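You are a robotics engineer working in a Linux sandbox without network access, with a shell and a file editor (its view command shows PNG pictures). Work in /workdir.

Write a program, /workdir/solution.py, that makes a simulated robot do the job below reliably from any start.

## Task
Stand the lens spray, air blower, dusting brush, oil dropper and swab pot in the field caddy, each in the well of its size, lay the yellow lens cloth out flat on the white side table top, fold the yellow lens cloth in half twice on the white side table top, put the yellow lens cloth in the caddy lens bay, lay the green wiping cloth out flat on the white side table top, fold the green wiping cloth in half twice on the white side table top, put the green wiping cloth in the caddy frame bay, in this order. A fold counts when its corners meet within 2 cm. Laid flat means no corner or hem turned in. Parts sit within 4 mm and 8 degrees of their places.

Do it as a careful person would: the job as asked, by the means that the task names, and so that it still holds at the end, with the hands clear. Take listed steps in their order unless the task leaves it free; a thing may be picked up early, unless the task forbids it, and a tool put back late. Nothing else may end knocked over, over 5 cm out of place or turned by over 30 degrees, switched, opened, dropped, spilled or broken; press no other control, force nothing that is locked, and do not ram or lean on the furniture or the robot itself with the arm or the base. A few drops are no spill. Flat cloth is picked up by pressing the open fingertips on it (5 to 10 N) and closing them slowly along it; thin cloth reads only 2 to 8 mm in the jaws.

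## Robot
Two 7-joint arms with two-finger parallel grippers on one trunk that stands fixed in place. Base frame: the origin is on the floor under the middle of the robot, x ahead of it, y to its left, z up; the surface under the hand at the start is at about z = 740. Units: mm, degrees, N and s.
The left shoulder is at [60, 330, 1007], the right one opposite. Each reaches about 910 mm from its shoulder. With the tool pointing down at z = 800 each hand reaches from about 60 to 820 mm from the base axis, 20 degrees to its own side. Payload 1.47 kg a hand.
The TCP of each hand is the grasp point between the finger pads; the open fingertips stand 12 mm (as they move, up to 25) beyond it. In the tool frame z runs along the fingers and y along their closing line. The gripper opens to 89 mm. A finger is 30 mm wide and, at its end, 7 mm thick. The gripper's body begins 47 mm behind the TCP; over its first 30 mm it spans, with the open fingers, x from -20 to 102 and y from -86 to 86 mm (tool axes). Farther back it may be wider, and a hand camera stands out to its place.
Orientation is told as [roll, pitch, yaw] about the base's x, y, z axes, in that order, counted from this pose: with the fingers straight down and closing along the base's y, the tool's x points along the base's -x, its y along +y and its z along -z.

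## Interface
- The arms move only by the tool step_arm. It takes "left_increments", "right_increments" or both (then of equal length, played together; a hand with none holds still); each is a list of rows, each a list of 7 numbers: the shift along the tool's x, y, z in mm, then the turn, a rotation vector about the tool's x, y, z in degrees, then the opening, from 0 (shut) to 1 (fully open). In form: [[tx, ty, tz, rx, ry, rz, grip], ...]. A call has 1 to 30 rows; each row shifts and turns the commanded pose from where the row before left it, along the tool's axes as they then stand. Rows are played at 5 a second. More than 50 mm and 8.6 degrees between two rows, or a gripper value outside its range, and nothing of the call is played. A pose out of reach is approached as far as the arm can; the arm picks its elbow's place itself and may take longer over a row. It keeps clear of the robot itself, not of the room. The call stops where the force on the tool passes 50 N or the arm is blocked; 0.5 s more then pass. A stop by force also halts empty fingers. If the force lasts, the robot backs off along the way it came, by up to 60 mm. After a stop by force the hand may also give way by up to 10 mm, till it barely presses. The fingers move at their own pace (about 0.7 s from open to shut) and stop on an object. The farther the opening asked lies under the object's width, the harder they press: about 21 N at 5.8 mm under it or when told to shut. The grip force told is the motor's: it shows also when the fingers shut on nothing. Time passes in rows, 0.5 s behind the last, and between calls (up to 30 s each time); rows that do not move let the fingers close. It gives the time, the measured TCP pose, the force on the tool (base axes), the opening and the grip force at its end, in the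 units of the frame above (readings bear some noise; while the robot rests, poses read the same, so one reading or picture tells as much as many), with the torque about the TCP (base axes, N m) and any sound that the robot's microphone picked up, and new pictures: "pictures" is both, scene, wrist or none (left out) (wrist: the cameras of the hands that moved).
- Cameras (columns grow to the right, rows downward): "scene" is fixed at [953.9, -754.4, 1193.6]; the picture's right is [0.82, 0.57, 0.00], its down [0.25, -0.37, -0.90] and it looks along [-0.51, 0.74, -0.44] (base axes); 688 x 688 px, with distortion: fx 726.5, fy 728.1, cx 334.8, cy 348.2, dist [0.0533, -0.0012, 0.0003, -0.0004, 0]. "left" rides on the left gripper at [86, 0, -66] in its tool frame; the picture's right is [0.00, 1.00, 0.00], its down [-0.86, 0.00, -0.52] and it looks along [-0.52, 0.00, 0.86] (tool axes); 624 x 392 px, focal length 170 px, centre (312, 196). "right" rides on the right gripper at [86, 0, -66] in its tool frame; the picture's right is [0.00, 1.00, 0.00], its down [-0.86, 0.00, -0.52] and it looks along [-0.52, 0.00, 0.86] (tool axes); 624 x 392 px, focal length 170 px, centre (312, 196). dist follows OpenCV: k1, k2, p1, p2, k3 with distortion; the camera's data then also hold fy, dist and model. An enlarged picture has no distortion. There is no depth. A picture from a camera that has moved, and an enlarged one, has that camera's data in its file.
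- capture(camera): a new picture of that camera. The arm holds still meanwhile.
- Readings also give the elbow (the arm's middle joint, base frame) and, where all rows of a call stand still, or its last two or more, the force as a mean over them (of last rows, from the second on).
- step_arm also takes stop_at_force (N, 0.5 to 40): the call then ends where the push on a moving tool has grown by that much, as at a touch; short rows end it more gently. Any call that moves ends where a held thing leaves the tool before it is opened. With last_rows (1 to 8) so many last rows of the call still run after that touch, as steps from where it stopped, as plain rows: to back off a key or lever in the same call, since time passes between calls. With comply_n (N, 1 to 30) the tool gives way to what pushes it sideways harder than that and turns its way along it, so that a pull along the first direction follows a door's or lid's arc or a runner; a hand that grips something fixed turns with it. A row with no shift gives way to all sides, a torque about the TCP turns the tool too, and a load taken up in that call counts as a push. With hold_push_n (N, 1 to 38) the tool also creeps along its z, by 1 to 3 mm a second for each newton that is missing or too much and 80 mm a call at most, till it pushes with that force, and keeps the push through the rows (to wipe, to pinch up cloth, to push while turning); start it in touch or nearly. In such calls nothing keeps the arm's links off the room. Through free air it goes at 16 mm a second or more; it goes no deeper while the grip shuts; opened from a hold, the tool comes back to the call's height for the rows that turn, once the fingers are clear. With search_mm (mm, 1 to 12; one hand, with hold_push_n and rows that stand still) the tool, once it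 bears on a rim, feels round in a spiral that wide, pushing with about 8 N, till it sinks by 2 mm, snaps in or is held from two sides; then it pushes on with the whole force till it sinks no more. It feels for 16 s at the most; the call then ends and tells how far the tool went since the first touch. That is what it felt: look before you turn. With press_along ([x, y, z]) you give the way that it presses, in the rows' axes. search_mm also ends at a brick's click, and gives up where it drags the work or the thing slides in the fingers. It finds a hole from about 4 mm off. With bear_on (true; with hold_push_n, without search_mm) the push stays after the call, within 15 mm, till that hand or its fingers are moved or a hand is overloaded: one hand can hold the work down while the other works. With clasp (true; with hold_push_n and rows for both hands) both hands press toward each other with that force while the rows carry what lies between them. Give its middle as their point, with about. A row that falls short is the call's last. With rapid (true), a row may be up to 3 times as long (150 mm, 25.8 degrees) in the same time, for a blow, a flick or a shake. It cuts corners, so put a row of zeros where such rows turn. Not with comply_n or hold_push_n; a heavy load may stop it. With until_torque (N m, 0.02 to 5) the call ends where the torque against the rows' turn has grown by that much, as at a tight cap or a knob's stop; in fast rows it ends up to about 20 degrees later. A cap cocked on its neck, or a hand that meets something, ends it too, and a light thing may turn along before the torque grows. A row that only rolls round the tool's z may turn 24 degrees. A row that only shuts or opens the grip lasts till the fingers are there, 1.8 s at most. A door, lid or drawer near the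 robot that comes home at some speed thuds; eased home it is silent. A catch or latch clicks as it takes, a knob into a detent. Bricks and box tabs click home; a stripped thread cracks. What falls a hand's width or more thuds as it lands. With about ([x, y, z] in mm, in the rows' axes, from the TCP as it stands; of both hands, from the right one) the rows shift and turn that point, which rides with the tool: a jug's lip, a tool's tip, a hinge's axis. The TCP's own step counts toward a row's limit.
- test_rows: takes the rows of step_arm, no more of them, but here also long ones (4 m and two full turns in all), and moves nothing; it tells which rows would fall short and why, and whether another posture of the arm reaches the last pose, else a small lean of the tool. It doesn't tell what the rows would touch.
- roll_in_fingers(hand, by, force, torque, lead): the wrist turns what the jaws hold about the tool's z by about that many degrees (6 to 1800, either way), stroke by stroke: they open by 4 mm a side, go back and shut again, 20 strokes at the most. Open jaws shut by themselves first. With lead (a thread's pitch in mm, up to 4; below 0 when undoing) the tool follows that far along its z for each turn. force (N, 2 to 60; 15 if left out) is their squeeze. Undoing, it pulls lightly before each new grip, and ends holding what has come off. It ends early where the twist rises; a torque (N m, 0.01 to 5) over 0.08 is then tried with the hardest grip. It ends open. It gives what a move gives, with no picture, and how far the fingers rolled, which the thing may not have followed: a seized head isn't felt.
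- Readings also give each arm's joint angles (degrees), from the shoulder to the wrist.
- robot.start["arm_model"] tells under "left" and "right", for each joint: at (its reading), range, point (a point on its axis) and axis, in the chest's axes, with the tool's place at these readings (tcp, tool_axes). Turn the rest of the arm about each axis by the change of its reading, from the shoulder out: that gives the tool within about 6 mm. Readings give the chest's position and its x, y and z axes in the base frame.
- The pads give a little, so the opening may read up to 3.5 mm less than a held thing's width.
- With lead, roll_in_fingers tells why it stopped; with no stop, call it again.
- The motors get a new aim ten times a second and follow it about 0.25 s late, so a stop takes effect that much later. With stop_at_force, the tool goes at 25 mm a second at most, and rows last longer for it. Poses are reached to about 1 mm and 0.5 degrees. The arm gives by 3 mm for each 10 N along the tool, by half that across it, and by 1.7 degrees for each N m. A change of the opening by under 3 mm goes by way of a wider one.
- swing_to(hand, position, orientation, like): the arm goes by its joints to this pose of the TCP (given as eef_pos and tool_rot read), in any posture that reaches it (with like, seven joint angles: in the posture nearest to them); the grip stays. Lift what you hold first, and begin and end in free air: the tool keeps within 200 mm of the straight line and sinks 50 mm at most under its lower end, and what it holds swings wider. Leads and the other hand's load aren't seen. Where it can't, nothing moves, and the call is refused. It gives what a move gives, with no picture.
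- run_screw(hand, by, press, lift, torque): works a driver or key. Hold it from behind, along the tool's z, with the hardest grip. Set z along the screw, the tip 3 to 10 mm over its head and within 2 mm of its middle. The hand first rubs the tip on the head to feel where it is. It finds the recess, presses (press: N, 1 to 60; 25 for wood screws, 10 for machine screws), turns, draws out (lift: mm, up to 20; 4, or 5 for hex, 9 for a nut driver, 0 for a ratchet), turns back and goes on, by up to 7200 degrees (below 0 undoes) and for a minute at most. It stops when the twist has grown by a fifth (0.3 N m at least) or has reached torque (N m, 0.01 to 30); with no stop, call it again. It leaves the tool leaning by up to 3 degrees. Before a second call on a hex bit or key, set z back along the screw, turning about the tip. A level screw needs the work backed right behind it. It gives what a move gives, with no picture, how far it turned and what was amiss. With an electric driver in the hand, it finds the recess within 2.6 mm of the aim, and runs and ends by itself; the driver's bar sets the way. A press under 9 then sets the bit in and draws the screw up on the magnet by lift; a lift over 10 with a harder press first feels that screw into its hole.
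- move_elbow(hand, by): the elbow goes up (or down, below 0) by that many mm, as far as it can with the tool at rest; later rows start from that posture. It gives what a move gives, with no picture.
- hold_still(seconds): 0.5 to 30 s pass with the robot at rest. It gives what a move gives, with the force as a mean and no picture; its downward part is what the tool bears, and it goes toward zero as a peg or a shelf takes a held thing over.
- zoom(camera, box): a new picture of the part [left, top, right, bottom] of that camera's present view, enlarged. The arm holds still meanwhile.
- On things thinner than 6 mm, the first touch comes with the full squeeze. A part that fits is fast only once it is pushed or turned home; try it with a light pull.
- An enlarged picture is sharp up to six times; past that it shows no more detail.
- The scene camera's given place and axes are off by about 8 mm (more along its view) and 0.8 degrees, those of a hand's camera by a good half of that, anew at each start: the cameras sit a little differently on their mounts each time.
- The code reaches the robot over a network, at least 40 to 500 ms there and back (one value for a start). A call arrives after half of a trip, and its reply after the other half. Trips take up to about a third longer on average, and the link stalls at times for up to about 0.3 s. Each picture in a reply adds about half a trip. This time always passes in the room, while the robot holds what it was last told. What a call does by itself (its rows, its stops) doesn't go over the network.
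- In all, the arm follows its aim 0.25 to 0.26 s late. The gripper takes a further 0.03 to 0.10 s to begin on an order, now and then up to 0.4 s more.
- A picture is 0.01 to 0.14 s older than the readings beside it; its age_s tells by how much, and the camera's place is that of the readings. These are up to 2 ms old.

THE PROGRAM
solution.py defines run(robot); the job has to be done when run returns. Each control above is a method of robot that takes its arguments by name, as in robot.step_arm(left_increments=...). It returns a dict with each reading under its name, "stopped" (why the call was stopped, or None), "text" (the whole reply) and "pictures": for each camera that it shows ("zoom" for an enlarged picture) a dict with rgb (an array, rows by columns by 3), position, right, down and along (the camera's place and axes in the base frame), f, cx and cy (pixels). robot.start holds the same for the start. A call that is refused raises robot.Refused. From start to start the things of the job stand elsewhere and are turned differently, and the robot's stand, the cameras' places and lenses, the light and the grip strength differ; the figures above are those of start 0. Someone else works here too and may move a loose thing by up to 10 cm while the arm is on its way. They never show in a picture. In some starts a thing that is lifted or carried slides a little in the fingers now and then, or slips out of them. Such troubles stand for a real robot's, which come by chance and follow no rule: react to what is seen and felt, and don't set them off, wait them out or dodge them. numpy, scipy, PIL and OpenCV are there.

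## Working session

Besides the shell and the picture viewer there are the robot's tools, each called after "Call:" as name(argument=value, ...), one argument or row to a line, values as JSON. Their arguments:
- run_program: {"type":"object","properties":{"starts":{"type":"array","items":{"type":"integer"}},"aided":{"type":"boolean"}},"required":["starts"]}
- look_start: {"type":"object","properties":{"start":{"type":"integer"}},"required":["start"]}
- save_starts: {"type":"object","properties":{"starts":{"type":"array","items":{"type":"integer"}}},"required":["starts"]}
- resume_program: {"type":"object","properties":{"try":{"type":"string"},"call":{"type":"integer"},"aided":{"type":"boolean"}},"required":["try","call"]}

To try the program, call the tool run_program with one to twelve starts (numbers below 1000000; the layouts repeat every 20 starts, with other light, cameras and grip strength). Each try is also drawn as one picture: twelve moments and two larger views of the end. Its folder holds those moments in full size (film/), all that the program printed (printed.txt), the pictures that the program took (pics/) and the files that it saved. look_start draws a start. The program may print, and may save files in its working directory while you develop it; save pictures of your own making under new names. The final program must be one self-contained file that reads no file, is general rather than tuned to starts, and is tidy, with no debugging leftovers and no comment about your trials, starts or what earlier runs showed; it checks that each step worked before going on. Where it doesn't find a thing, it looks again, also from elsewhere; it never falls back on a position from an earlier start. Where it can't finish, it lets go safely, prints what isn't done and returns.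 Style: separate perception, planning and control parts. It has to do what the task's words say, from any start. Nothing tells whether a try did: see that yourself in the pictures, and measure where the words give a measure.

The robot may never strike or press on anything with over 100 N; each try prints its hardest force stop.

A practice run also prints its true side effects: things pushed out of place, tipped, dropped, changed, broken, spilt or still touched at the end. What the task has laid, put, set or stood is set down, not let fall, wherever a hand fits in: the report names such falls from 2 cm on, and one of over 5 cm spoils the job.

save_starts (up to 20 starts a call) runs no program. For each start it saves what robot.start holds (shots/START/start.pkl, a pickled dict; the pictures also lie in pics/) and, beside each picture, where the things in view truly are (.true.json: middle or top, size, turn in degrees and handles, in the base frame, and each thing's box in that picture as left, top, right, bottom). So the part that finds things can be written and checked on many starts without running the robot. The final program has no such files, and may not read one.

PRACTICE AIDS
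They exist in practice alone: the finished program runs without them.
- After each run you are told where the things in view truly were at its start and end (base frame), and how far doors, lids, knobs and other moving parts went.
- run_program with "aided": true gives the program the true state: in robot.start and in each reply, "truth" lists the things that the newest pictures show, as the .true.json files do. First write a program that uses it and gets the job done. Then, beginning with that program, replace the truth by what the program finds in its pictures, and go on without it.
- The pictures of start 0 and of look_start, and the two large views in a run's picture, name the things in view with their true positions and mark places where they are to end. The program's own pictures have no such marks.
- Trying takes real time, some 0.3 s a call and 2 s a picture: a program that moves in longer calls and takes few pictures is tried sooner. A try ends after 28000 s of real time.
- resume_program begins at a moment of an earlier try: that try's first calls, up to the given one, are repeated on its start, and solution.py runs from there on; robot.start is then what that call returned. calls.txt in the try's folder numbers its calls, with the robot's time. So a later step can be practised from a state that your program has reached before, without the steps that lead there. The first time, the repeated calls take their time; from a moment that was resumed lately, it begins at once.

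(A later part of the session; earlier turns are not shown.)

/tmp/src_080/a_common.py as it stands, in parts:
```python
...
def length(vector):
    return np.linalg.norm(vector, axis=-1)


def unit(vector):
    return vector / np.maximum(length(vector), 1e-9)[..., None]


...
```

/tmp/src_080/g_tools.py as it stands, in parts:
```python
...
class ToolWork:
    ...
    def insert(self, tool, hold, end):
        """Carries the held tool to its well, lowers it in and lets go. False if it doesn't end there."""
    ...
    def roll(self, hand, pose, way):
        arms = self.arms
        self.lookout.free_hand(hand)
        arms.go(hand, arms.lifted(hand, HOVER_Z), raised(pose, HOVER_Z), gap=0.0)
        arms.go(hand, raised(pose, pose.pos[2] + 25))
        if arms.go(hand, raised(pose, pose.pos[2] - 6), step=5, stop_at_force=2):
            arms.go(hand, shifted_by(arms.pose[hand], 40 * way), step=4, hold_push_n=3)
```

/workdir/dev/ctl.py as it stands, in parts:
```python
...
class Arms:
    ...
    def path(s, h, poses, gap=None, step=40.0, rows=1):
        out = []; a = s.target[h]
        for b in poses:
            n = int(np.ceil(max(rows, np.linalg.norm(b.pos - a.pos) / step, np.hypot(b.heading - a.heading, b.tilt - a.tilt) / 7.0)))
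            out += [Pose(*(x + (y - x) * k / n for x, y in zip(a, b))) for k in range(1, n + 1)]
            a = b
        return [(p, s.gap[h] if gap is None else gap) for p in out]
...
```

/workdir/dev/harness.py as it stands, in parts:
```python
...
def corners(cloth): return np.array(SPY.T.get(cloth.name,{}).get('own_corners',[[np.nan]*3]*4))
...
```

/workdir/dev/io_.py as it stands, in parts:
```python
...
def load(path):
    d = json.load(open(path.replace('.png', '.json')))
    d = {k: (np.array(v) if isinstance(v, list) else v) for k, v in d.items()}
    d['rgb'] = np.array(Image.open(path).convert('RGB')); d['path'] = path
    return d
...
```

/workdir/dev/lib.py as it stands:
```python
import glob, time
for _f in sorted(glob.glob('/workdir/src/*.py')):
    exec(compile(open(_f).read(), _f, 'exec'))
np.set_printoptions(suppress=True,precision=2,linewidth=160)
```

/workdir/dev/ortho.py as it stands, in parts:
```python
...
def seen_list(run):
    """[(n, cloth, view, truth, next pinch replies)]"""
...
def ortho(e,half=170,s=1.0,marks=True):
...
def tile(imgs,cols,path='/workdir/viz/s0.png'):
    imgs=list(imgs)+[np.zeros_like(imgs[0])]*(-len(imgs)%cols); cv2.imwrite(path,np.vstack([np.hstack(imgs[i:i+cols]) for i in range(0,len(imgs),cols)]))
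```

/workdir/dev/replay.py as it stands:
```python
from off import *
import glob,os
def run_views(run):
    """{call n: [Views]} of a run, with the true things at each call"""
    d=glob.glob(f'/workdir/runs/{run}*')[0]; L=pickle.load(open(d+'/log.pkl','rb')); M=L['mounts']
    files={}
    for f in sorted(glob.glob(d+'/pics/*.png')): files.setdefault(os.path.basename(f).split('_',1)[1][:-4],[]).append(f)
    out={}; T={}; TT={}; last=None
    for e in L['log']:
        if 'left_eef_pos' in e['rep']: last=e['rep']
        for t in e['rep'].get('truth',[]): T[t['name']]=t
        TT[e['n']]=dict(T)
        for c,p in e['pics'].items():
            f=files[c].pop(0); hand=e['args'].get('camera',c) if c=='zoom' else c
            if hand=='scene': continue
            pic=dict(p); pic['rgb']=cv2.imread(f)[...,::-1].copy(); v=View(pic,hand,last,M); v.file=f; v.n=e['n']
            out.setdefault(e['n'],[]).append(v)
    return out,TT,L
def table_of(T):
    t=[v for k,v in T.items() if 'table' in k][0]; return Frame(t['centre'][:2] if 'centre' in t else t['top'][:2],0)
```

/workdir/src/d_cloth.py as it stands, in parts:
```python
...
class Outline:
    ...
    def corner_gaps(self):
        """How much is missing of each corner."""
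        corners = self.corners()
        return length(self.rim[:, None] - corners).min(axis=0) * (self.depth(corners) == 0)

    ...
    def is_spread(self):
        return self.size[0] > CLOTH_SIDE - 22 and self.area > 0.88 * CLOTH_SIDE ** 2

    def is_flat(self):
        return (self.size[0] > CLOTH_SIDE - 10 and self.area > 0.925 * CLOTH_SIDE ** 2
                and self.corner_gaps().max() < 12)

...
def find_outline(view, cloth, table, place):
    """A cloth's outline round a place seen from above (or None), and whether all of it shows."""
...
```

```bash
cd /workdir; cat /tmp/q3.py; cat dev/harness.py | head -90; ls -dt runs/* | head -20; python3 /tmp/q3.py 081 | cut -c1-260
```

```text
import glob,re,sys,json,numpy as np
C=lambda s:np.array(json.loads(re.findall(r'\[\[.*?\]\]',s)[-1]))
f=lambda M:' '.join('%3d,%3d'%tuple(r) for r in M)
for d in sorted(glob.glob(f'/workdir/runs/{sys.argv[1]}*')):
    L=open(d+'/printed.txt').read().split('\n')
    for i,l in enumerate(L):
        if 'STEP quarter' in l:
            seg=L[:i][::-1]; g=lambda k,n=0:[x for x in seg if k in x][n]
            H2=C(g('hangs')); H1=C(g('hangs',1)); Q=C(g('SEEN')); A=C(g('SEEN',1)); B=C(g('SEEN',2))
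            m=B.mean(0); o=np.lexsort((B[:,1]<m[1],B[:,0]>m[0]))  # near-left, near-right, far-left, far-right
            dd=lambda M:np.array([M[o[1]]-M[o[0]],M[o[3]]-M[o[2]]])
            gaps=re.findall(r'\((\d+\.\d)\d ',g('pinched'))
            print(d[-3:],g('SEEN').split()[4][0],'F hang',f(dd(H1)[:,[0,2]]),'land',f(dd(A)[:,:2]),'|Q',','.join(gaps).ljust(9),'hang',f(np.c_[-H2[o,2],H2[o,1]]),' land',f((Q-np.median(Q,0))[o,:2]))
import lib, pickle, traceback, os
from lib import *
class Spy:
    def __init__(s,robot):
        s.r=robot; s.start=robot.start; s.Refused=robot.Refused; s.T={}; s.log=[]; s.n=0; s.t=0; s.t0=time.time(); s.note(robot.start,'start',{})
    def note(s,rep,name,k):
        for t in rep.get('truth',[]): s.T[t['name']]=t
        s.t=rep.get('t',s.t)
        pics={c:{a:b for a,b in p.items() if a!='rgb'} for c,p in rep.get('pictures',{}).items()}
        s.log.append(dict(n=s.n,name=name,args={a:b for a,b in k.items() if 'incre' not in a},rep={a:b for a,b in rep.items() if a not in('pictures','arm_model')},pics=pics))
        if rep.get('stopped') and 'as was asked' not in rep['stopped']: print(f'  [{s.n}] STOP:',rep['stopped'][:160])
        for l in rep['text'].split('\n'):
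            if name!='start' and not l.startswith(('left_','right_','chest','t:')) and 'joints allow' not in l and 'stopped in' not in l and 'times; it has' not in l and 'mean' not in l and 'so far' not in l and l.strip(): print(f'  [{s.n}] >',l[:200])
        return rep
    def __getattr__(s,n):
        def f(**k):
            rep=getattr(s.r,n)(**k); s.n+=1
            return s.note(rep,n,k)
        return f
SPY=None
def fmt(a):
    if isinstance(a,(float,np.floating)): return '%.2f'%a
    if isinstance(a,np.ndarray): return str(np.round(a,1).tolist()).replace(' ','')
    if isinstance(a,dict): return ' '.join(f'{k}:{fmt(v)}' for k,v in a.items())
    if isinstance(a,(tuple,list)): return '('+' '.join(fmt(v) for v in a)+')'
    return str(a)
def note(*a): print(f'[{SPY.n} t{SPY.t:.0f} r{time.time()-SPY.t0:.0f}]',*map(fmt,a))
def truth(thing,n=2): return np.array(SPY.T.get(thing.name,{}).get('centre',[np.nan]*3)[:n])
def truth_tilt(thing): return SPY.T.get(thing.name,{}).get('tilt')
def corners(cloth): return np.array(SPY.T.get(cloth.name,{}).get('own_corners',[[np.nan]*3]*4))
def true_state(cloth):
    t=SPY.T.get(cloth.name)
    return '' if t is None else f"open {t['lies_open']} top {t['top_z']} "+str([[int(v) for v in c] for c in t['own_corners']]).replace(' ','')
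def spreads(cloth):
    C=corners(cloth)
    if np.isnan(C).any(): return ''
    D=length(C[:,None]-C); X=length((C[:,None]-C)[...,:2]); t=SPY.T[cloth.name]['lies_open']
    if D.max()<90: return 'SP %.0f/%.0f'%(X.max(),D.max())
    return 'PAIRS %.0f'%np.sort(D,1)[:,1].max() if t<.6 and np.sort(D,1)[:,1].max()<60 else ''
def hang_state(arms,c):
    if not SPY.T: return ''
    arms.look('right'); m=np.mean([arms.position(h) for h in HANDS if arms.gap[h]<1] or [np.zeros(3)],0)
    return str([[int(v) for v in q] for q in corners(c)-m]).replace(' ','')
def true_now(arms,c):
    if not SPY.T: return ''
    arms.look('right'); return spreads(c)
lib.true_now=true_now; lib.hang_state=hang_state
lib.spreads=spreads
lib.note,lib.truth,lib.truth_tilt,lib.corners,lib.true_state=note,truth,truth_tilt,corners,true_state
def wrapped(robot,body,quiet=True):
    global SPY
    SPY=Spy(robot); made=[]
    if 'arm_model' not in robot.start: robot.start['arm_model']=pickle.load(open('/workdir/shots/0/start.pkl','rb'))['arm_model']
    robot.start.setdefault('chest position',[0,0,1007.2]); init=Arms.__init__
    def hook(s,r): init(s,r); made.append(s)
    Arms.__init__=hook
    try: body(SPY)
    except Exception: traceback.print_exc(file=__import__('sys').stdout)
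    pickle.dump(dict(log=SPY.log,mounts=made[0].mounts if made else None),open('log.pkl','wb'))
    note('END'); print(' '*600)
    if quiet: print(' '*2100)
runs/081_start219
runs/081_start201
runs/081_start205
runs/081_start214
runs/081_start206
runs/081_start212
runs/081_start210
runs/081_start204
runs/081_start208
runs/081_start200
runs/081_start217
runs/081_start215
runs/080_start190
runs/080_start192
runs/080_start188
runs/080_start195
runs/080_start185
runs/080_start183
runs/080_start180
runs/080_start197
200 g F hang  -4,  2  -6,  6 land   1, -2 -12,  0 |Q 4.2,3.5   hang 136,-54 125,-59 128,-69 109,-61  land -14, 11  -7,  5   7, -5  19, -8
200 y F hang   6, -1   3,  0 land   7, -2  -1,  2 |Q 3.1,5.6   hang 126,-66 108,-36 131,-49 124,-64  land  -4, -4   4,  7  -4,  4   9,-13
201 g F hang -24, -4   0,  8 land   5,-14  -3,  1 |Q 3.5,4.0   hang 132,-42 124,-48 125,-58 112,-59  land -12, 17  -6, -3   6,  3  12,-13
201 y F hang   1,-24  10,  0 land   7,-23   7,  0 |Q 2.5,8.9   hang 163, -7 119,-68 163,  4 135,-35  land -10, 10  32,-52 -13, 36  10,-10
201 y F hang -13,  6 -11,-11 land -15,  3 -12,-19 |Q 8.0,8.4   hang 145,-29 129,-50 159,  0 126,-48  land -10, 12  10,-22 -18, 48  13,-12
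204 g F hang   3,  5   3,  4 land   7,  3  -2, -4 |Q 4.3,8.0   hang 123,-74 111,-66 129,-66 128,-69  land -11,  1   0,  8   0, -1   4, -5
204 y F hang   9,  1  10, -2 land  15, -6  11, -4 |Q 3.7,3.3   hang 131,-66 109,-73 127,-55 119,-75  land  -9,  1   5, -1  -3, 10   3, -7
205 g F hang   5,  5   2, -1 land  11, -1   0, -3 |Q 4.1,7.2   hang 125,-71 112,-65 130,-63 127,-65  land -15,  2   2,  4  -2, -2   3, -6
205 y F hang  15,  7   3,  1 land  19,  7   2,  0 |Q 3.4,8.1   hang 126,-70 106,-58 129,-62 122,-67  land -10, -1  10, 11  -4,  1   4, -4
206 g F hang   5, -1   6,  1 land   5, -6   6, -3 |Q 4.1,4.5   hang 131,-66 122,-69 127,-60 129,-62  land  -6,  0  -4,  0   4,  1   7, -5
206 y F hang   5,  5  10, -4 land   8,  0   2, -1 |Q 3.0,4.3   hang 132,-64 121,-64 127,-62 130,-63  land  -7,  3  -1,  7   1, -3   3, -5
208 g F hang  -3, -1   0,  5 land  -2, -3  -4,  1 |Q 3.6,4.6   hang 129,-57 127,-61 130,-64 117,-63  land  -1,  2  -5,  1   1, -1  20, -7
208 y F hang -13,  1  -4, -2 land  -8, -3  -7, -5 |Q 6.3,3.0   hang 122,-71 120,-76 142,-60 124,-68  land   2,  0  -2,  0  -9,  3   8, -2
210 g F hang  10,  9   2,  0 land   8,  4  -1, -3 |Q 4.0,3.7   hang 131,-58 109,-63 127,-67 126,-68  land  -7,  2   3,  4  -1, -2   1, -5
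210 y F hang  -1,  0  15, -1 land  -2,  1   7,  3 |Q 2.9,3.0   hang 125,-61 116,-68 113,-62 118,-60  land  -2,  3   2,  1  -2, -1   7, -1
212 g F hang  -8,-13   6, -1 land   3, -3   1, -3 |Q 3.6,4.4   hang 137,-52 123,-65 122,-64 123,-70  land -17,  8  -7,  2   7, -2  10, -8
212 y F hang   2,  3   4,  1 land   6,  3   5,  5 |Q 3.0,3.2   hang 129,-69 118,-61 124,-65 121,-58  land -11,  1  -3,  6   3, -1  12, -7
214 g F hang   2,  3   2,  6 land   7, -5   3,  4 |Q 6.7,7.1   hang 130,-70 112,-74 124,-64 123,-61  land -10,  0  -3,  2   3,  0  13, -6
214 y F hang  -5,  2  -7, -5 land -10, -2 -12,-14 |Q 3.3,8.9   hang 150, -6 139,-41 171, -3 128,-57  land  -6, 21   6,-21 -27, 32  20,-36
214 y F hang  -4,  0  -8, -2 land  -5, -2 -10,-12 |Q 2.6,9.7   hang 129,-60 126,-68 134,-55 112,-34  land   0, -2   0, -7  -2,  2 120, 17
215 g F hang  -2, -1  -4, -1 land   0, -3  -5, -2 |Q 3.3,4.7   hang 127,-54 119,-63 127,-80 112,-77  land  -1,  9   0,  9   0, -9  18,-11
217 g F hang  -1, -7  -9,  0 land  -3, -6  -7, -5 |Q 7.8,4.5   hang 122,-47 122,-54 130,-43 108,-53  land  -1,  3   1, -6 -15,  5   8, -3
219 g F hang  -7, -2  -9,  4 land  -1,-10 -12,  3 |Q 3.2,5.2   hang 150,-35 124,-71 126,-60 107,-50  land -23, 26  -3,-14   3,  0  26,  0
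219 g F hang  -8,  6  -8,-23 land  -2,  0  -6,-25 |Q 3.8,3.6   hang 127,-52 124,-55 146,-23 101,-80  land  -2,  3   2, -3 -16, 33  25,-38
219 g F hang   1,  2   2, -9 land   5,  8   1,-20 |Q 4.0,9.3   hang 130,-54 125,-49 128,-44 123,-63  land  -5, -2  -5,  2   5,  4  17,-23
219 y F hang  12,  2  19, -6 land   7,  9  13,  0 |Q 2.4,3.6   hang 127,-73 118,-49 116,-77 116,-92  land  -6,  6  -4, 29   4, -6   9,-14
```

```bash
cd /workdir; cat > /tmp/q4.py <<'E'
import glob,re,sys,json,numpy as np
C=lambda s:np.array(json.loads(re.findall(r'\[\[.*?\]\]',s)[-1]),float)
R=[]
for run in sys.argv[1:]:
  for d in sorted(glob.glob(f'/workdir/runs/{run}*')):
    L=open(d+'/printed.txt').read().split('\n')
    for i,l in enumerate(L):
        if 'STEP halve True' in l:
            seg=L[:i][::-1]; g=lambda k,n=0:[x for x in seg if k in x][n]
            H=C(g('hangs')); A=C(g('SEEN')); B=C(g('SEEN',1))
            P=np.array([json.loads(x) for x in re.findall(r'\[[-\d.]+,[-\d.]+,[-\d.]+\]',g('pinched'))])
            u=P[1,:2]-P[0,:2]; u/=np.linalg.norm(u); v=np.array([-u[1],u[0]])
            Q=np.c_[(B[:,:2]-P[:,:2].mean(0))@u,(B[:,:2]-P[:,:2].mean(0))@v,B[:,2]]
            o=np.lexsort((Q[:,1]<0,Q[:,0]>0)); Q=Q[o]; H=H[o]; A=A[o]
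            pred=[(Q[1,0]-Q[0,0]),(Q[1,1]+Q[0,1]),(Q[3,0]-Q[2,0]),(Q[3,1]+Q[2,1])]
            hang=[H[1,0]-H[0,0],H[1,2]-H[0,2],H[3,0]-H[2,0],H[3,2]-H[2,2]]
            land=[A[1,0]-A[0,0],A[1,1]-A[0,1],A[3,0]-A[2,0],A[3,1]-A[2,1]]
            f=lambda x:' '.join('%3.0f'%a for a in x)
            print(run,d[-3:],g('SEEN').split()[4][0],'pred',f(pred),'| hang',f(hang),'| land',f(land),'| z',f(Q[:,2]-740),'| w',f([Q[0,1]-Q[1,1],Q[2,1]-Q[3,1],Q[2,0]-Q[0,0],Q[3,0]-Q[1,0]]),','.join(re.findall(r'\((\d+\.\d)\d ',g('pinched'))))
            R.append(pred+hang+land)
R=np.array(R); print('mean',R.mean(0).round(1)); print('sd',R.std(0).round(1)); print('corr pred-hang',[round(np.corrcoef(R[:,k],R[:,4+k])[0,1],2) for k in range(4)], 'resid',(R[:,4:8]-R[:,:4]).std(0).round(1))
E
python3 /tmp/q4.py 080 081
```

```text
080 180 y pred   1  -0  -2  13 | hang  23   1 134  39 | land  12   5   9 -19 | z   1   1   1   1 | w 249 216 250 247 2.0,2.2
080 180 g pred   7   5  -1   3 | hang   7   4   2   0 | land   1  -6   0  -1 | z   4  12   1   1 | w 252 239 253 245 2.6,2.3
080 183 y pred  -0   0  26 -20 | hang -127   0 -16  38 | land   4  -7  10   0 | z   2   1   1   3 | w 252 236 223 250 1.9,2.0
080 185 y pred -21 -14   3  -0 | hang -18 -22  -1  -1 | land -14  22   3 -13 | z  19   1   1   1 | w 237 254 227 252 2.0,2.1
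080 185 g pred  -2  -3 -34  17 | hang  -1   0 -14   5 | land  -1  -4 -10  -4 | z   5   1   2   1 | w 257 215 252 219 2.6,2.2
080 185 g pred  -2  -9  -6  14 | hang  -4  -5  -8  10 | land -10   2  -4  -9 | z  17   1   2   1 | w 246 238 246 241 2.5,2.5
080 188 y pred  -2   2 -11  -9 | hang -23  -1 -133 -39 | land  -1  -4  -6   0 | z   1   2   1   2 | w 250 237 250 241 2.1,2.1
080 188 g pred  -5   9  -6   3 | hang  -6 -14   1   8 | land  -2   1   0  -5 | z   1   1   1   6 | w 242 242 251 250 2.4,2.2
080 188 g pred -10  -4   1  -7 | hang -12   3   0   1 | land  -8  -3   2  -5 | z   1   1   8   1 | w 250 244 241 253 2.8,2.6
080 190 y pred  -6   2   4 -27 | hang 126   0  16 -38 | land  -3  -3   1   4 | z   1   6   1   1 | w 253 225 242 253 2.1,1.9
080 190 g pred   2   2  -1 -33 | hang  -4   1  -4  -2 | land   0  -5  -3  -1 | z   1   3   1   1 | w 255 193 241 239 2.4,2.7
080 190 g pred  -8   3   7 -25 | hang   3   4  11 -11 | land   0  -3   9   1 | z   1   1   1   1 | w 251 231 236 251 2.5,2.3
080 192 y pred  -8  -6 -22   7 | hang 134  39  23   1 | land  -9  -1  -5  -1 | z   1   1   1   1 | w 252 231 245 231 1.9,2.1
080 192 y pred   3   1  -0  -3 | hang -23  -1 -134 -39 | land   1  -7  -2  -2 | z   2   1   2   1 | w 246 239 249 246 2.1,1.7
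080 192 g pred   0  -1  -1  -5 | hang   1   2   0   0 | land   1  -5  -1  -4 | z   4   5   1   1 | w 255 243 253 252 2.4,2.5
080 192 g pred  -2   0  -1 -15 | hang   4  -1   0   2 | land   2  -4   3  -8 | z   4   5   2  11 | w 255 236 245 246 2.6,6.5
080 195 y pred -13  -6 -10  -3 | hang 133  39  23   1 | land -10  -2  -9   0 | z   1   4   3   1 | w 253 241 244 247 1.9,2.0
080 195 g pred -12  -7  -3  -9 | hang  -4  -6  -7   1 | land  -4   4   2  -2 | z   6   1   1   9 | w 219 248 244 253 6.6,2.4
080 195 g pred   4  13  -1 -11 | hang   5  17  -6 -22 | land   2 -27  -9  23 | z   1  18   2   2 | w 239 244 243 238 2.5,6.4
081 200 g pred  -8  -6   9  -7 | hang  -4   2  -6   6 | land   1  -2 -12   0 | z  -2   0  21   7 | w 244 246 232 249 2.4,2.4
081 200 y pred   0  -1   0 -10 | hang   6  -1   3   0 | land   7  -2  -1   2 | z   1   3   1   1 | w 241 238 248 248 2.0,2.1
081 201 g pred  -1   3  -3   3 | hang -24  -4   0   8 | land   5 -14  -3   1 | z   4   1   1  12 | w 246 244 244 242 2.4,2.6
081 201 y pred  -3 -11  -4  -4 | hang   1 -24  10   0 | land   7 -23   7   0 | z   1   2   8  10 | w 248 250 244 243 2.0,2.0
081 201 y pred   3  -6   3   2 | hang -13   6 -11 -11 | land -15   3 -12 -19 | z   9   9   5   1 | w 252 246 247 247 2.5,1.7
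081 204 g pred  -3   0  -3  -4 | hang   3   5   3   4 | land   7   3  -2  -4 | z   1  12   1   1 | w 248 251 250 249 2.5,2.4
081 204 y pred  10   0   1 -13 | hang   9   1  10  -2 | land  15  -6  11  -4 | z   1   5   6   1 | w 246 246 245 236 1.7,2.1
081 205 g pred  -3   5  -4 -10 | hang   5   5   2  -1 | land  11  -1   0  -3 | z   1  10   1   1 | w 254 243 253 251 2.2,2.4
081 205 y pred  -7   4  -1 -11 | hang  15   7   3   1 | land  19   7   2   0 | z   4   1   1   2 | w 248 242 248 254 2.1,2.1
081 206 g pred  -3  -1   2  -9 | hang   5  -1   6   1 | land   5  -6   6  -3 | z   3   1   1   1 | w 258 250 252 257 2.6,2.7
081 206 y pred   3   0  -3  -3 | hang   5   5  10  -4 | land   8   0   2  -1 | z   1   1   3   3 | w 253 244 253 247 2.1,2.1
081 208 g pred -14   1  -1  -1 | hang  -3  -1   0   5 | land  -2  -3  -4   1 | z   1   1   1   1 | w 252 252 237 250 2.9,3.0
081 208 y pred -11  -4  -8  -8 | hang -13   1  -4  -2 | land  -8  -3  -7  -5 | z   1   3   2   1 | w 248 250 246 249 1.9,2.3
081 210 g pred   4  13  -1  -5 | hang  10   9   2   0 | land   8   4  -1  -3 | z   1  22   1   1 | w 245 238 250 245 2.4,2.5
081 210 y pred  -7  -2  13  -8 | hang  -1   0  15  -1 | land  -2   1   7   3 | z   1  13   1   9 | w 246 246 219 239 1.8,2.3
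081 212 g pred -19  -7   0 -10 | hang  -8 -13   6  -1 | land   3  -3   1  -3 | z  16   6  11   1 | w 249 249 236 255 2.5,2.4
081 212 y pred   1  -2   6  -6 | hang   2   3   4   1 | land   6   3   5   5 | z  10   1   1   4 | w 242 241 250 254 2.0,1.9
081 214 g pred   5  -3  -9  44 | hang   2   3   2   6 | land   7  -5   3   4 | z   1   1   3   1 | w 254 203 253 239 2.2,2.5
081 214 y pred  -7   1  -6  -2 | hang  -5   2  -7  -5 | land -10  -2 -12 -14 | z   1   4   1   3 | w 247 239 249 250 2.0,1.8
081 214 y pred  -1  -9  -4  -6 | hang  -4   0  -8  -2 | land  -5  -2 -10 -12 | z   3   3   1   1 | w 246 248 249 246 1.9,1.9
081 215 g pred  -3  -2  -6  -2 | hang  -2  -1  -4  -1 | land   0  -3  -5  -2 | z   3   1   1   3 | w 249 251 254 251 2.6,2.5
081 217 g pred  -2  -6 -20  -2 | hang  -1  -7  -9   0 | land  -3  -6  -7  -5 | z  15   1   1  11 | w 251 236 248 230 1.9,2.3
081 219 g pred -10   5 -15  -2 | hang  -7  -2  -9   4 | land  -1 -10 -12   3 | z  17   1   1   1 | w 227 235 247 241 2.6,2.9
081 219 g pred  -7   2  -3 -17 | hang  -8   6  -8 -23 | land  -2   0  -6 -25 | z   4   1   1   1 | w 254 248 248 252 2.4,2.6
081 219 g pred  -4  -2   1 -11 | hang   1   2   2  -9 | land   5   8   1 -20 | z   3   1   2   1 | w 252 249 246 251 2.3,2.4
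081 219 y pred  -1   8  13  -6 | hang  12   2  19  -6 | land   7   9  13   0 | z   2   1  21   1 | w 240 243 236 250 1.6,1.9
mean [-3.6 -0.8 -2.3 -4.9  4.4  1.4 -1.8 -1.7  0.8 -2.2 -1.  -3.3]
sd [ 6.3  5.6  9.3 12.  39.7 10.7 35.6 14.3  7.2  7.5  6.5  7.8]
corr pred-hang [np.float64(-0.15), np.float64(0.22), np.float64(0.09), np.float64(0.32)] resid [41.1 11.  36.  15.4]
```

```bash
cd /workdir; cat /tmp/v5.py; cat dev/ortho.py; sed -n 120,175p src/g_tools.py; grep -n "def clearance" -A32 src/e_plan.py; grep -n "def fingertip" -A6 src/*.py; grep -n "def reach_margin" -A22 src/e_plan.py; grep -n "def easy_heading" -A10 src/e_plan.py
```

```text
import sys; sys.path.insert(0,'/workdir/dev')
from ortho import *
imgs=[]
for d in sorted(glob.glob(f'/workdir/runs/{sys.argv[1]}*'))[:int(sys.argv[2])]:
    S=seen_list(os.path.basename(d)); N=[int(l[1:].split()[0]) for l in open(d+'/printed.txt') if 'STEP quarter' in l]
    for n in N:
        i=max(i for i,e in enumerate(S) if e['n']<=n)
        imgs+=[cv2.resize(ortho(x,h,110/h),(220,220)) for x,h in zip([S[i-2],S[i-1],S[i]],(150,140,90))]
tile(imgs[:45],9)
from replay import *
import re
def seen_list(run):
    """[(n, cloth, view, truth, next pinch replies)]"""
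    V,TT,L=run_views(run); d=glob.glob(f'/workdir/runs/{run}*')[0]; R={e['n']:e['rep'] for e in L['log']}; out=[]
    for l in open(d+'/printed.txt'):
        if 'SEEN' in l:
            n=int(l[1:].split()[0]); c=CLOTHS['green' in l]; k=max(m for m in V if m<=n and 'zoom' in V[m][0].file); out.append(dict(n=n,cloth=c,view=V[k][0],T=TT[n].get(c.name),pinch=None,table=table_of(TT[0]),run=d[-3:]))
        if '  pinched' in l and out and out[-1]['pinch'] is None:
            n=int(l[1:].split()[0]); out[-1]['pinch']=(R[n-1],R[n])
    return out
def ortho(e,half=170,s=1.0,marks=True):
    v=e['view']; o,_=find_outline(v,e["cloth"],e["table"],np.r_[np.mean(e["T"]["own_corners"],0)[:2],742]); m=o.middle; k=np.arange(half,-half,-1/s)
    G=np.stack(np.meshgrid(m[0]+k,m[1]+k,indexing='ij'),-1); rgb=cv2.imread(v.file); P=at_height(G,742)
    img=np.dstack([v.sample(rgb[...,i].astype(np.float32),P) for i in range(3)]).clip(0,255).astype(np.uint8).copy()
    px=lambda p:(int((m[1]+half-p[1])*s),int((m[0]+half-p[0])*s))
    if marks:
        if e['T']:
            for c in e['T']['own_corners']: cv2.circle(img,px(c),3,(0,0,255) if c[2]<748 else (255,0,255),-1)
        if e['pinch']:
            for h in HANDS:
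                p,A=read_pose(e['pinch'][0],h)
                if p[2]<790:
                    g=e['pinch'][0][h+'_finger_gap']/2
                    for sg in (1,-1): cv2.polylines(img,[np.array([px(p+A@(x,sg*y,25)) for x,y in ((15,g),(15,g+7),(-15,g+7),(-15,g))])],True,(255,255,255) if e['pinch'][1][h+'_finger_gap']>.5 else (0,0,0),1)
    cv2.putText(img,f"{e['run']} {e['n']} {e['T'] and e['T']['lies_open']}",(3,12),0,.45,(255,0,0),1)
    return img
def tile(imgs,cols,path='/workdir/viz/s0.png'):
    imgs=list(imgs)+[np.zeros_like(imgs[0])]*(-len(imgs)%cols); cv2.imwrite(path,np.vstack([np.hstack(imgs[i:i+cols]) for i in range(0,len(imgs),cols)]))
                return found
            views = None
        raise Trouble(f"the {cloth.name} was not found")

    def cloth_outline(self, cloth, place):
        """Looks at a cloth from straight above, beginning where it is believed to be."""
        arms, scene, best = self.arms, self.scene, None
        for count in range(4):
            by_caddy = scene.caddy.to_local(place)[1] < CADDY_SIZE[1] / 2
            hand, other = HANDS[::-1] if by_caddy else HANDS
            pose = viewing_pose(place, 290 if by_caddy else 370, 0, 10)
            pose.pos[1] = min(pose.pos[1], scene.table.origin[1] + TABLE_SIZE[1] / 2 - 120)
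            while reach_margin(hand, pose) < 10 and pose.pos[0] > 400:
                pose.pos[0] -= 20
            if length(arms.position(hand) - arms.position(other)) < 230:
                self.visit(None, "none", **{hand: arms.lifted(hand, HOVER_Z), other: PARK[other]})
            self.visit(None, "none", **{hand: pose, other: PARK[other]})
            frame = place + box_corners((260 if by_caddy else 360) + 80 * count)
            view = arms.look(hand, at_height(frame, TABLE_Z))
            outline, whole = find_outline(view, cloth, scene.table,
                                          at_height(place, TABLE_Z + 2 + CADDY_FLOOR * by_caddy))
            if outline is not None and whole and length(outline.middle - place) < 70:
                return outline
            best = outline or best
            place = self.find_cloth(cloth)[0] if outline is None else outline.middle
        if best is None:
            raise Trouble(f"the {cloth.name} was not found")
        return best

    def circle_round(self, spot):
        """Enlarged pictures of a spot from three sides."""
        hand = "left" if spot[1] > 0 and length((spot - SHOULDER["right"])[:2]) > 720 else "right"
        ahead, views = bearing(spot - SHOULDER[hand]), []
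        self.free_hand(hand)
        for turn in (180, -70, 70):
            pose = viewing_pose(spot[:2] + 85 * toward(ahead + turn), 295, ahead)
            pose.pos[1] = min(pose.pos[1], PARK["left"].pos[1])
            while reach_margin(hand, pose) < 10 and length(pose.pos[:2]) > 500:
                pose.pos[:2] -= 20 * toward(ahead)
            self.visit(FULL_GAP, "none", **{hand: pose})
            views.append(self.arms.look(hand, spot + at_height(box_corners(180), 0)))
        return views


class ToolWork:
    """Stands the tools in their wells. The left hand helps only where the right one can't reach."""

    def __init__(self, arms, lookout):
        self.arms, self.lookout, self.scene = arms, lookout, lookout.scene

    def stand_in_wells(self):
        scene, setbacks, tool = self.scene, 0, None
        while len(scene.seated) < len(TOOLS):
            loose = [each for each in (tool, *TOOLS) if each in TOOLS and each not in scene.seated]
            astray = [each for each in loose if scene.loose[each] is None or scene.loose[each].axis[2] < 0.99]
            tool = (astray or loose)[0]
183:def clearance(pose, gap, blocks, least=0.0):
184-    """How far the gripper stays from the blocks when it comes down to this pose, if over the least."""
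185-    points = placed(gripper_skin(round(gap)), pose)
186-    nearest = 40.0
187-    for block in blocks:
188-        low = points[points[:, 2] < block.top + nearest]
189-        if len(low) and level_gap(block, pose.pos) < 330:
190-            nearest = min(nearest, np.hypot(np.maximum(level_gap(block, low), 0),
191-                                            np.maximum(low[:, 2] - block.top, 0)).min())
192-            if nearest <= least:
193-                break
194-    return float(nearest)
195-
196-
197-def low_route(start, end, load, blocks):
198-    """Poses from above start to above end, as low as keeps the hand and its load (in tool axes) clear."""
199-    skin = np.vstack([load, gripper_skin(round(np.ptp(load[:, 1])))[::2]])
200-    count = int(max(length((end.pos - start.pos)[:2]) / 20, abs(end.heading - start.heading) / 6,
201-                    abs(end.tilt - start.tilt) / 6)) + 2
202-    route = [Pose(*(a + share * (b - a) for a, b in zip(start, end)))
203-             for share in np.linspace(0, 1, count)]
204-    heights = []
205-    for pose in route:
206-        points = placed(skin, pose)
207-        lift = max(TABLE_Z + 8 - points[:, 2].min(), 8.0)
208-        for block in blocks:
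209-            if block.top < TABLE_Z + 200 and level_gap(block, pose.pos) < 330:
210-                lift = max(lift, (block.top - points[level_gap(block, points) < 16, 2]).max(initial=0))
211-        heights.append(pose.pos[2] + lift + 14)
212-    heights = ndimage.maximum_filter1d(heights, 3, mode="nearest")
213-    heights = np.minimum(np.maximum.accumulate(heights), np.maximum.accumulate(heights[::-1])[::-1])
214-    return [raised(pose, z) for pose, z in zip(route, heights)]
215-
src/a_common.py:134:def fingertip(gap):
src/a_common.py-135-    """How far the fingertips stand beyond the TCP at this opening."""
src/a_common.py-136-    return float(np.sqrt(55.0 ** 2 - (gap / 2 - 9.0) ** 2) - 30.0)
src/a_common.py-137-
src/a_common.py-138-
src/a_common.py-139-def gripper_boxes(gap):
src/a_common.py-140-    """The gripper as boxes (low corner, high corner) in tool axes; the first four are fingers."""
61:def reach_margin(hand, pose):
62-    """How much farther (mm) the arm could stretch in this pose; below 0 it falls short."""
63-    fingers = tool_axes(*pose[1:])[:, 2]
64-    wrist = pose.pos - 247.0 * fingers - SHOULDER[hand]
65-    along = wrist @ fingers
66-    stretch = np.hypot(along, length(wrist - along * fingers) - 76.0)
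67-    twist = 155.0 - abs(pose.heading - bearing(wrist))
68-    least = 195.0 if hand == "left" else 160.0
69-    return float(min(640.0 - stretch, stretch - least, 4 * twist, length(wrist[:2]) - 170.0))
70-
71-
72-def arm_line(hand, pose):
73-    """The elbow, the wrist, the top of the hand and the TCP, with the elbow at its usual lean."""
74-    fingers, lean = tool_axes(*pose[1:])[:, 2], toward(35.0 if hand == "left" else 0.0)
75-    wrist = top = pose.pos - 247.0 * fingers
76-    for _ in range(3):
77-        way, span = unit(wrist - SHOULDER[hand]), min(length(wrist - SHOULDER[hand]), 645.0)
78-        along, right = (span ** 2 + 298.0 ** 2 - 351.0 ** 2) / (2 * span), unit(np.cross(way, UP))
79-        elbow = (SHOULDER[hand] + along * way
80-                 + np.sqrt(298.0 ** 2 - along ** 2) * (lean @ [np.cross(right, way), right]))
81-        wrist = top + 76.0 * unit(np.cross(fingers, np.cross(elbow - top, fingers)))
82-    return np.array([elbow, wrist, top, pose.pos])
83-
93:def easy_heading(hand, xy, heading, period=360.0):
94-    """The lap of this heading that twists the wrist least."""
95-    ahead = bearing(np.asarray(xy)[:2] - SHOULDER[hand][:2])
96-    return ahead + (heading - ahead + period / 2) % period - period / 2
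97-
98-
99-class ArmModel:
100-    """An arm's joints. Its lean is the angle by which the elbow is swung from straight up to the right."""
101-
102-    def __init__(self, start, hand):
103-        self.joints, self.chest = start["arm_model"][hand], np.array(start["chest position"], float)
```

```bash
cd /workdir; cat > /tmp/f1.py <<'E'
import sys; sys.path.insert(0,'/workdir/dev')
from ortho import *
import pickle
rows=[]
for d in sorted(glob.glob('/workdir/runs/080*')+glob.glob('/workdir/runs/081*')):
    for e in seen_list(os.path.basename(d)):
        if not e['T'] or e['T']['lies_open']<.85: continue
        C=np.array(e['T']['own_corners']); o,_=find_outline(e['view'],e['cloth'],e['table'],np.r_[C.mean(0)[:2],742])
        if o is None or not o.is_spread(): continue
        K=o.corners(); err=length(K[:,None]-C[:,:2]).min(1); D=np.sort(length((C[:,None]-C)[...,:2]),1)
        rows.append(dict(run=d[-12:],n=e['n'],o=o,C=C,err=err,side=D[:,1].min(),open=e['T']['lies_open'],img=ortho(e,150,.8),flat=o.is_flat(),col=e['cloth'].colour))
pickle.dump(rows,open('/tmp/f1.pkl','wb'))
bad=[r for r in rows if r['flat'] and r['side']<232]
print(len(rows),sum(r['flat'] for r in rows),len(bad))
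for r in bad: print(r['run'],r['n'],r['open'],round(r['side']),r['err'].round(),r['o'].corner_gaps().round(),r['o'].area/625,r['o'].size.round())
tile([r['img'] for r in bad][:18],6)
E
time python3 /tmp/f1.py
```

```text
104 64 22
080_start180 135 0.95 216 [ 1.  2. 15.  1.] [2. 4. 1. 3.] 97.5776 [251. 255.]
080_start183 138 0.94 224 [ 3.  1.  5. 16.] [ 4.  5.  0. 10.] 95.1344 [251. 255.]
080_start185 109 0.93 228 [1. 6. 1. 2.] [0. 2. 4. 3.] 95.6288 [254. 256.]
080_start185 208 0.93 218 [ 2.  4. 32.  3.] [0. 0. 8. 0.] 95.8976 [255. 256.]
080_start190 259 0.97 225 [ 3.  1.  2. 19.] [ 3.  0.  2. 11.] 98.9168 [252. 255.]
080_start190 386 0.93 193 [ 2.  3. 11. 20.] [4. 0. 5. 1.] 94.9856 [254. 254.]
080_start190 500 0.95 231 [ 2.  3. 14.  7.] [4. 4. 8. 5.] 97.3632 [251. 255.]
080_start192 127 0.93 232 [ 2. 20.  4.  1.] [ 3. 10.  6.  3.] 95.7936 [254. 257.]
080_start195 382 0.93 219 [2. 6. 1. 8.] [3. 9. 2. 2.] 96.168 [251. 254.]
081_start201 343 0.92 229 [5. 2. 7. 5.] [4. 0. 5. 3.] 96.2224 [252. 254.]
081_start205 418 0.94 227 [2. 7. 8. 3.] [5. 8. 0. 2.] 96.032 [252. 255.]
081_start210 316 0.93 219 [6. 5. 9. 3.] [3. 4. 0. 4.] 95.2752 [249. 251.]
081_start212 139 0.95 228 [ 4.  3. 11. 13.] [0. 2. 1. 6.] 99.2224 [254. 255.]
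081_start212 351 0.93 219 [ 3.  4. 16. 10.] [2. 4. 7. 2.] 94.8672 [251. 255.]
081_start214 187 0.95 198 [ 2. 22. 11.  5.] [ 4.  0. 12.  0.] 97.1648 [252. 255.]
081_start214 202 0.95 203 [ 1. 21.  1.  4.] [3. 0. 4. 0.] 97.64 [253. 254.]
081_start214 387 0.92 231 [ 2.  2. 11.  2.] [5. 4. 2. 5.] 94.9312 [247. 253.]
081_start214 454 0.94 228 [2. 1. 2. 1.] [5. 3. 2. 3.] 95.1184 [248. 251.]
081_start215 125 0.94 224 [ 1.  4. 31.  3.] [3. 7. 2. 3.] 96.8976 [253. 255.]
081_start217 254 0.92 230 [ 3. 18. 11.  4.] [ 3. 10.  3.  0.] 97.6416 [254. 255.]
081_start219 135 0.93 230 [ 7.  3. 10.  1.] [0. 0. 5. 3.] 96.3104 [254. 256.]
081_start219 147 0.9 227 [7. 5. 8. 4.] [ 4.  0. 10.  5.] 94.8384 [247. 255.]
real	0m35.395s
user	0m32.429s
sys	0m2.889s
```

View /workdir/viz/s0.png

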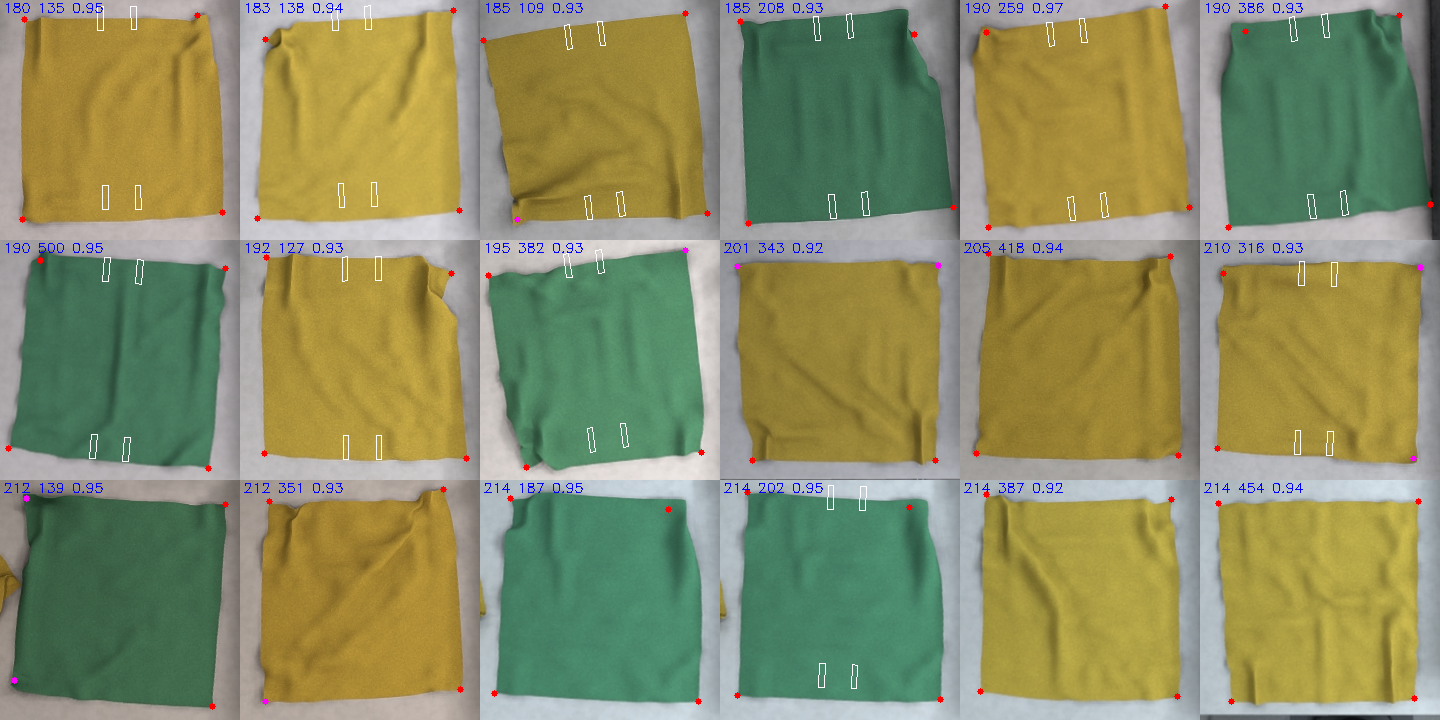

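```bash
cd /workdir; cat > /tmp/f2.py <<'E'
import sys; sys.path.insert(0,'/workdir/dev')
from ortho import *
import pickle
rows=pickle.load(open('/tmp/f1.pkl','rb'))
out=[]
for r in rows:
    o=r['o']; m=o.box.mean(0); T=o.rim[((o.rim-m)@unit(o.box-m).T).argmax(0)]; s=length(T-np.roll(T,1,0)); e=length(T[:,None]-r['C'][:,:2]).min(1); dg=length(T[:2]-T[2:])
    bg=length(T-o.box)
    out.append((s.min(),r['side'],e.max(),r['flat'],r['run'][:3]+r['run'][-3:],r['n'],o.area/625,o.corner_gaps().max(),r['C'][:,2].max()-740,dg.min(),r['open']))
for x in sorted(out):
    if x[6]>92 and x[7]<16: print('%.0f true %.0f err %2.0f %d %s %d A%.0f gap %2.0f z %2.0f diag %.0f %.2f'%x)
E
python3 /tmp/f2.py
```

```text
206 true 218 err 33 1 080185 208 A96 gap  8 z  5 diag 330 0.93
206 true 201 err  6 0 081200 129 A93 gap  8 z 22 diag 329 0.88
207 true 198 err 36 0 080190 234 A96 gap 14 z  2 diag 312 0.95
209 true 193 err 20 1 080190 386 A95 gap  5 z  3 diag 333 0.93
210 true 200 err 28 0 080183 253 A94 gap 12 z 12 diag 312 0.91
212 true 224 err 30 1 081215 125 A97 gap  7 z  3 diag 330 0.94
212 true 202 err 11 0 081214 360 A94 gap 11 z  5 diag 326 0.93
213 true 200 err 24 0 080184 248 A94 gap 13 z  5 diag 313 0.91
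215 true 198 err 22 1 081214 187 A97 gap 12 z  2 diag 334 0.95
216 true 218 err  4 0 080184 226 A95 gap 13 z  5 diag 326 0.92
217 true 219 err  4 1 081212 351 A95 gap  7 z 10 diag 329 0.93
217 true 219 err  5 1 080195 382 A96 gap  9 z  9 diag 334 0.93
218 true 217 err  3 0 080188 406 A96 gap 15 z 10 diag 324 0.92
218 true 209 err 20 0 081201 119 A96 gap 15 z 13 diag 327 0.92
220 true 201 err 23 0 081210 301 A94 gap 11 z 13 diag 329 0.92
220 true 203 err 22 1 081214 202 A98 gap  4 z  3 diag 334 0.95
220 true 224 err 18 1 080183 138 A95 gap 10 z  3 diag 317 0.94
221 true 222 err 16 0 081217 237 A97 gap 14 z 18 diag 325 0.93
222 true 227 err  5 1 081205 418 A96 gap  8 z  4 diag 338 0.94
222 true 209 err 17 0 080180 120 A94 gap  4 z  8 diag 327 0.91
223 true 216 err 10 1 080180 135 A98 gap  4 z  1 diag 339 0.95
224 true 225 err 15 0 080195 472 A93 gap  8 z 20 diag 322 0.90
224 true 232 err  5 1 080192 127 A96 gap 10 z  1 diag 320 0.93
224 true 228 err  4 1 081214 454 A95 gap  5 z  3 diag 336 0.94
224 true 221 err  7 0 081219 503 A95 gap 11 z 22 diag 316 0.92
225 true 229 err  7 0 081204 175 A94 gap 11 z 10 diag 334 0.92
226 true 229 err  5 0 081204 370 A94 gap  7 z  6 diag 329 0.92
226 true 229 err  4 1 081201 343 A96 gap  5 z 10 diag 335 0.92
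226 true 232 err  5 0 080183 124 A94 gap  7 z  2 diag 323 0.92
226 true 227 err  4 1 081219 147 A95 gap 10 z 17 diag 331 0.90
227 true 230 err  8 0 081204 129 A97 gap 13 z 11 diag 335 0.95
227 true 230 err  6 1 081219 135 A96 gap  5 z 16 diag 333 0.93
227 true 231 err  4 1 081214 387 A95 gap  5 z  4 diag 331 0.92
227 true 219 err 10 1 081210 316 A95 gap  4 z 13 diag 338 0.93
228 true 229 err  4 0 081214 372 A97 gap 12 z  7 diag 334 0.93
229 true 231 err 12 1 080190 500 A97 gap  8 z  1 diag 337 0.95
229 true 233 err  5 0 081200 253 A94 gap  9 z  4 diag 330 0.91
229 true 234 err  4 1 081215 188 A98 gap  8 z  4 diag 336 0.95
230 true 228 err  7 1 080185 109 A96 gap  4 z 19 diag 336 0.93
230 true 233 err 10 1 081204 149 A97 gap 12 z 11 diag 337 0.93
230 true 225 err  8 1 080190 259 A99 gap 11 z  6 diag 343 0.97
231 true 232 err  3 1 081201 439 A98 gap  3 z  9 diag 343 0.95
232 true 237 err  4 1 080188 177 A97 gap  9 z  2 diag 339 0.95
232 true 240 err  6 1 081208 139 A96 gap  5 z  2 diag 337 0.94
233 true 232 err  6 1 081200 141 A97 gap  6 z 21 diag 338 0.92
233 true 237 err  6 1 081208 152 A97 gap  7 z  1 diag 339 0.96
233 true 236 err  4 1 081204 389 A95 gap  7 z  6 diag 333 0.92
233 true 239 err  4 1 081214 399 A97 gap  5 z  4 diag 338 0.96
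233 true 238 err  7 1 081210 155 A98 gap  7 z 22 diag 342 0.96
233 true 238 err  5 1 081208 292 A96 gap  7 z  3 diag 332 0.93
234 true 238 err  6 1 080185 370 A99 gap  4 z 17 diag 335 0.95
234 true 240 err  4 1 081217 133 A99 gap  9 z  8 diag 341 0.96
234 true 239 err  9 1 081210 140 A99 gap  6 z 24 diag 339 0.97
234 true 238 err  6 1 081200 270 A96 gap  9 z  3 diag 335 0.92
235 true 239 err  4 1 080192 244 A99 gap  6 z  2 diag 341 0.94
235 true 236 err  4 1 080192 496 A98 gap  5 z 11 diag 340 0.95
235 true 238 err  5 1 081219 372 A98 gap  6 z  3 diag 341 0.94
235 true 240 err  4 1 081219 247 A100 gap  5 z  4 diag 342 0.97
235 true 239 err  4 1 080180 236 A100 gap  3 z 12 diag 347 0.97
235 true 239 err  3 1 081206 165 A101 gap  7 z  3 diag 344 0.98
236 true 236 err  7 1 081219 515 A97 gap  7 z 21 diag 337 0.94
236 true 241 err  4 1 080195 220 A98 gap  7 z  4 diag 332 0.95
237 true 230 err 10 1 081217 254 A98 gap 10 z 15 diag 344 0.92
238 true 241 err  5 1 081212 363 A98 gap  4 z 10 diag 339 0.95
238 true 242 err  4 1 081205 427 A98 gap  6 z  4 diag 340 0.96
238 true 228 err  6 1 081212 139 A99 gap  6 z 16 diag 347 0.95
239 true 242 err  5 1 080188 293 A99 gap  9 z  6 diag 342 0.96
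239 true 243 err  4 1 080192 343 A101 gap  3 z  5 diag 351 0.97
239 true 239 err  8 1 080195 494 A99 gap  8 z 18 diag 337 0.96
239 true 241 err  4 1 080188 449 A98 gap  4 z  8 diag 341 0.95
239 true 244 err  4 1 081205 193 A98 gap 10 z 10 diag 348 0.97
240 true 246 err  5 1 081214 466 A97 gap  4 z  3 diag 340 0.97
241 true 242 err  4 1 081201 131 A98 gap  8 z 12 diag 342 0.94
242 true 236 err  6 1 081212 152 A99 gap  7 z 16 diag 347 0.96
242 true 244 err  4 1 081206 321 A99 gap  5 z  3 diag 347 0.96
242 true 243 err  4 1 081201 355 A98 gap  6 z 10 diag 342 0.94
242 true 246 err  5 1 081208 311 A98 gap  5 z  3 diag 340 0.95
243 true 249 err  5 1 081215 203 A101 gap  6 z  3 diag 347 1.00
244 true 246 err  5 1 081219 386 A99 gap  5 z  3 diag 345 0.95
244 true 246 err  4 1 081201 451 A100 gap  2 z  9 diag 348 0.96
245 true 248 err  4 1 081219 261 A101 gap  5 z  4 diag 344 0.97
246 true 248 err  4 1 081204 199 A98 gap  5 z 12 diag 346 0.97
248 true 250 err  4 1 081206 179 A103 gap  4 z  3 diag 353 0.99
```

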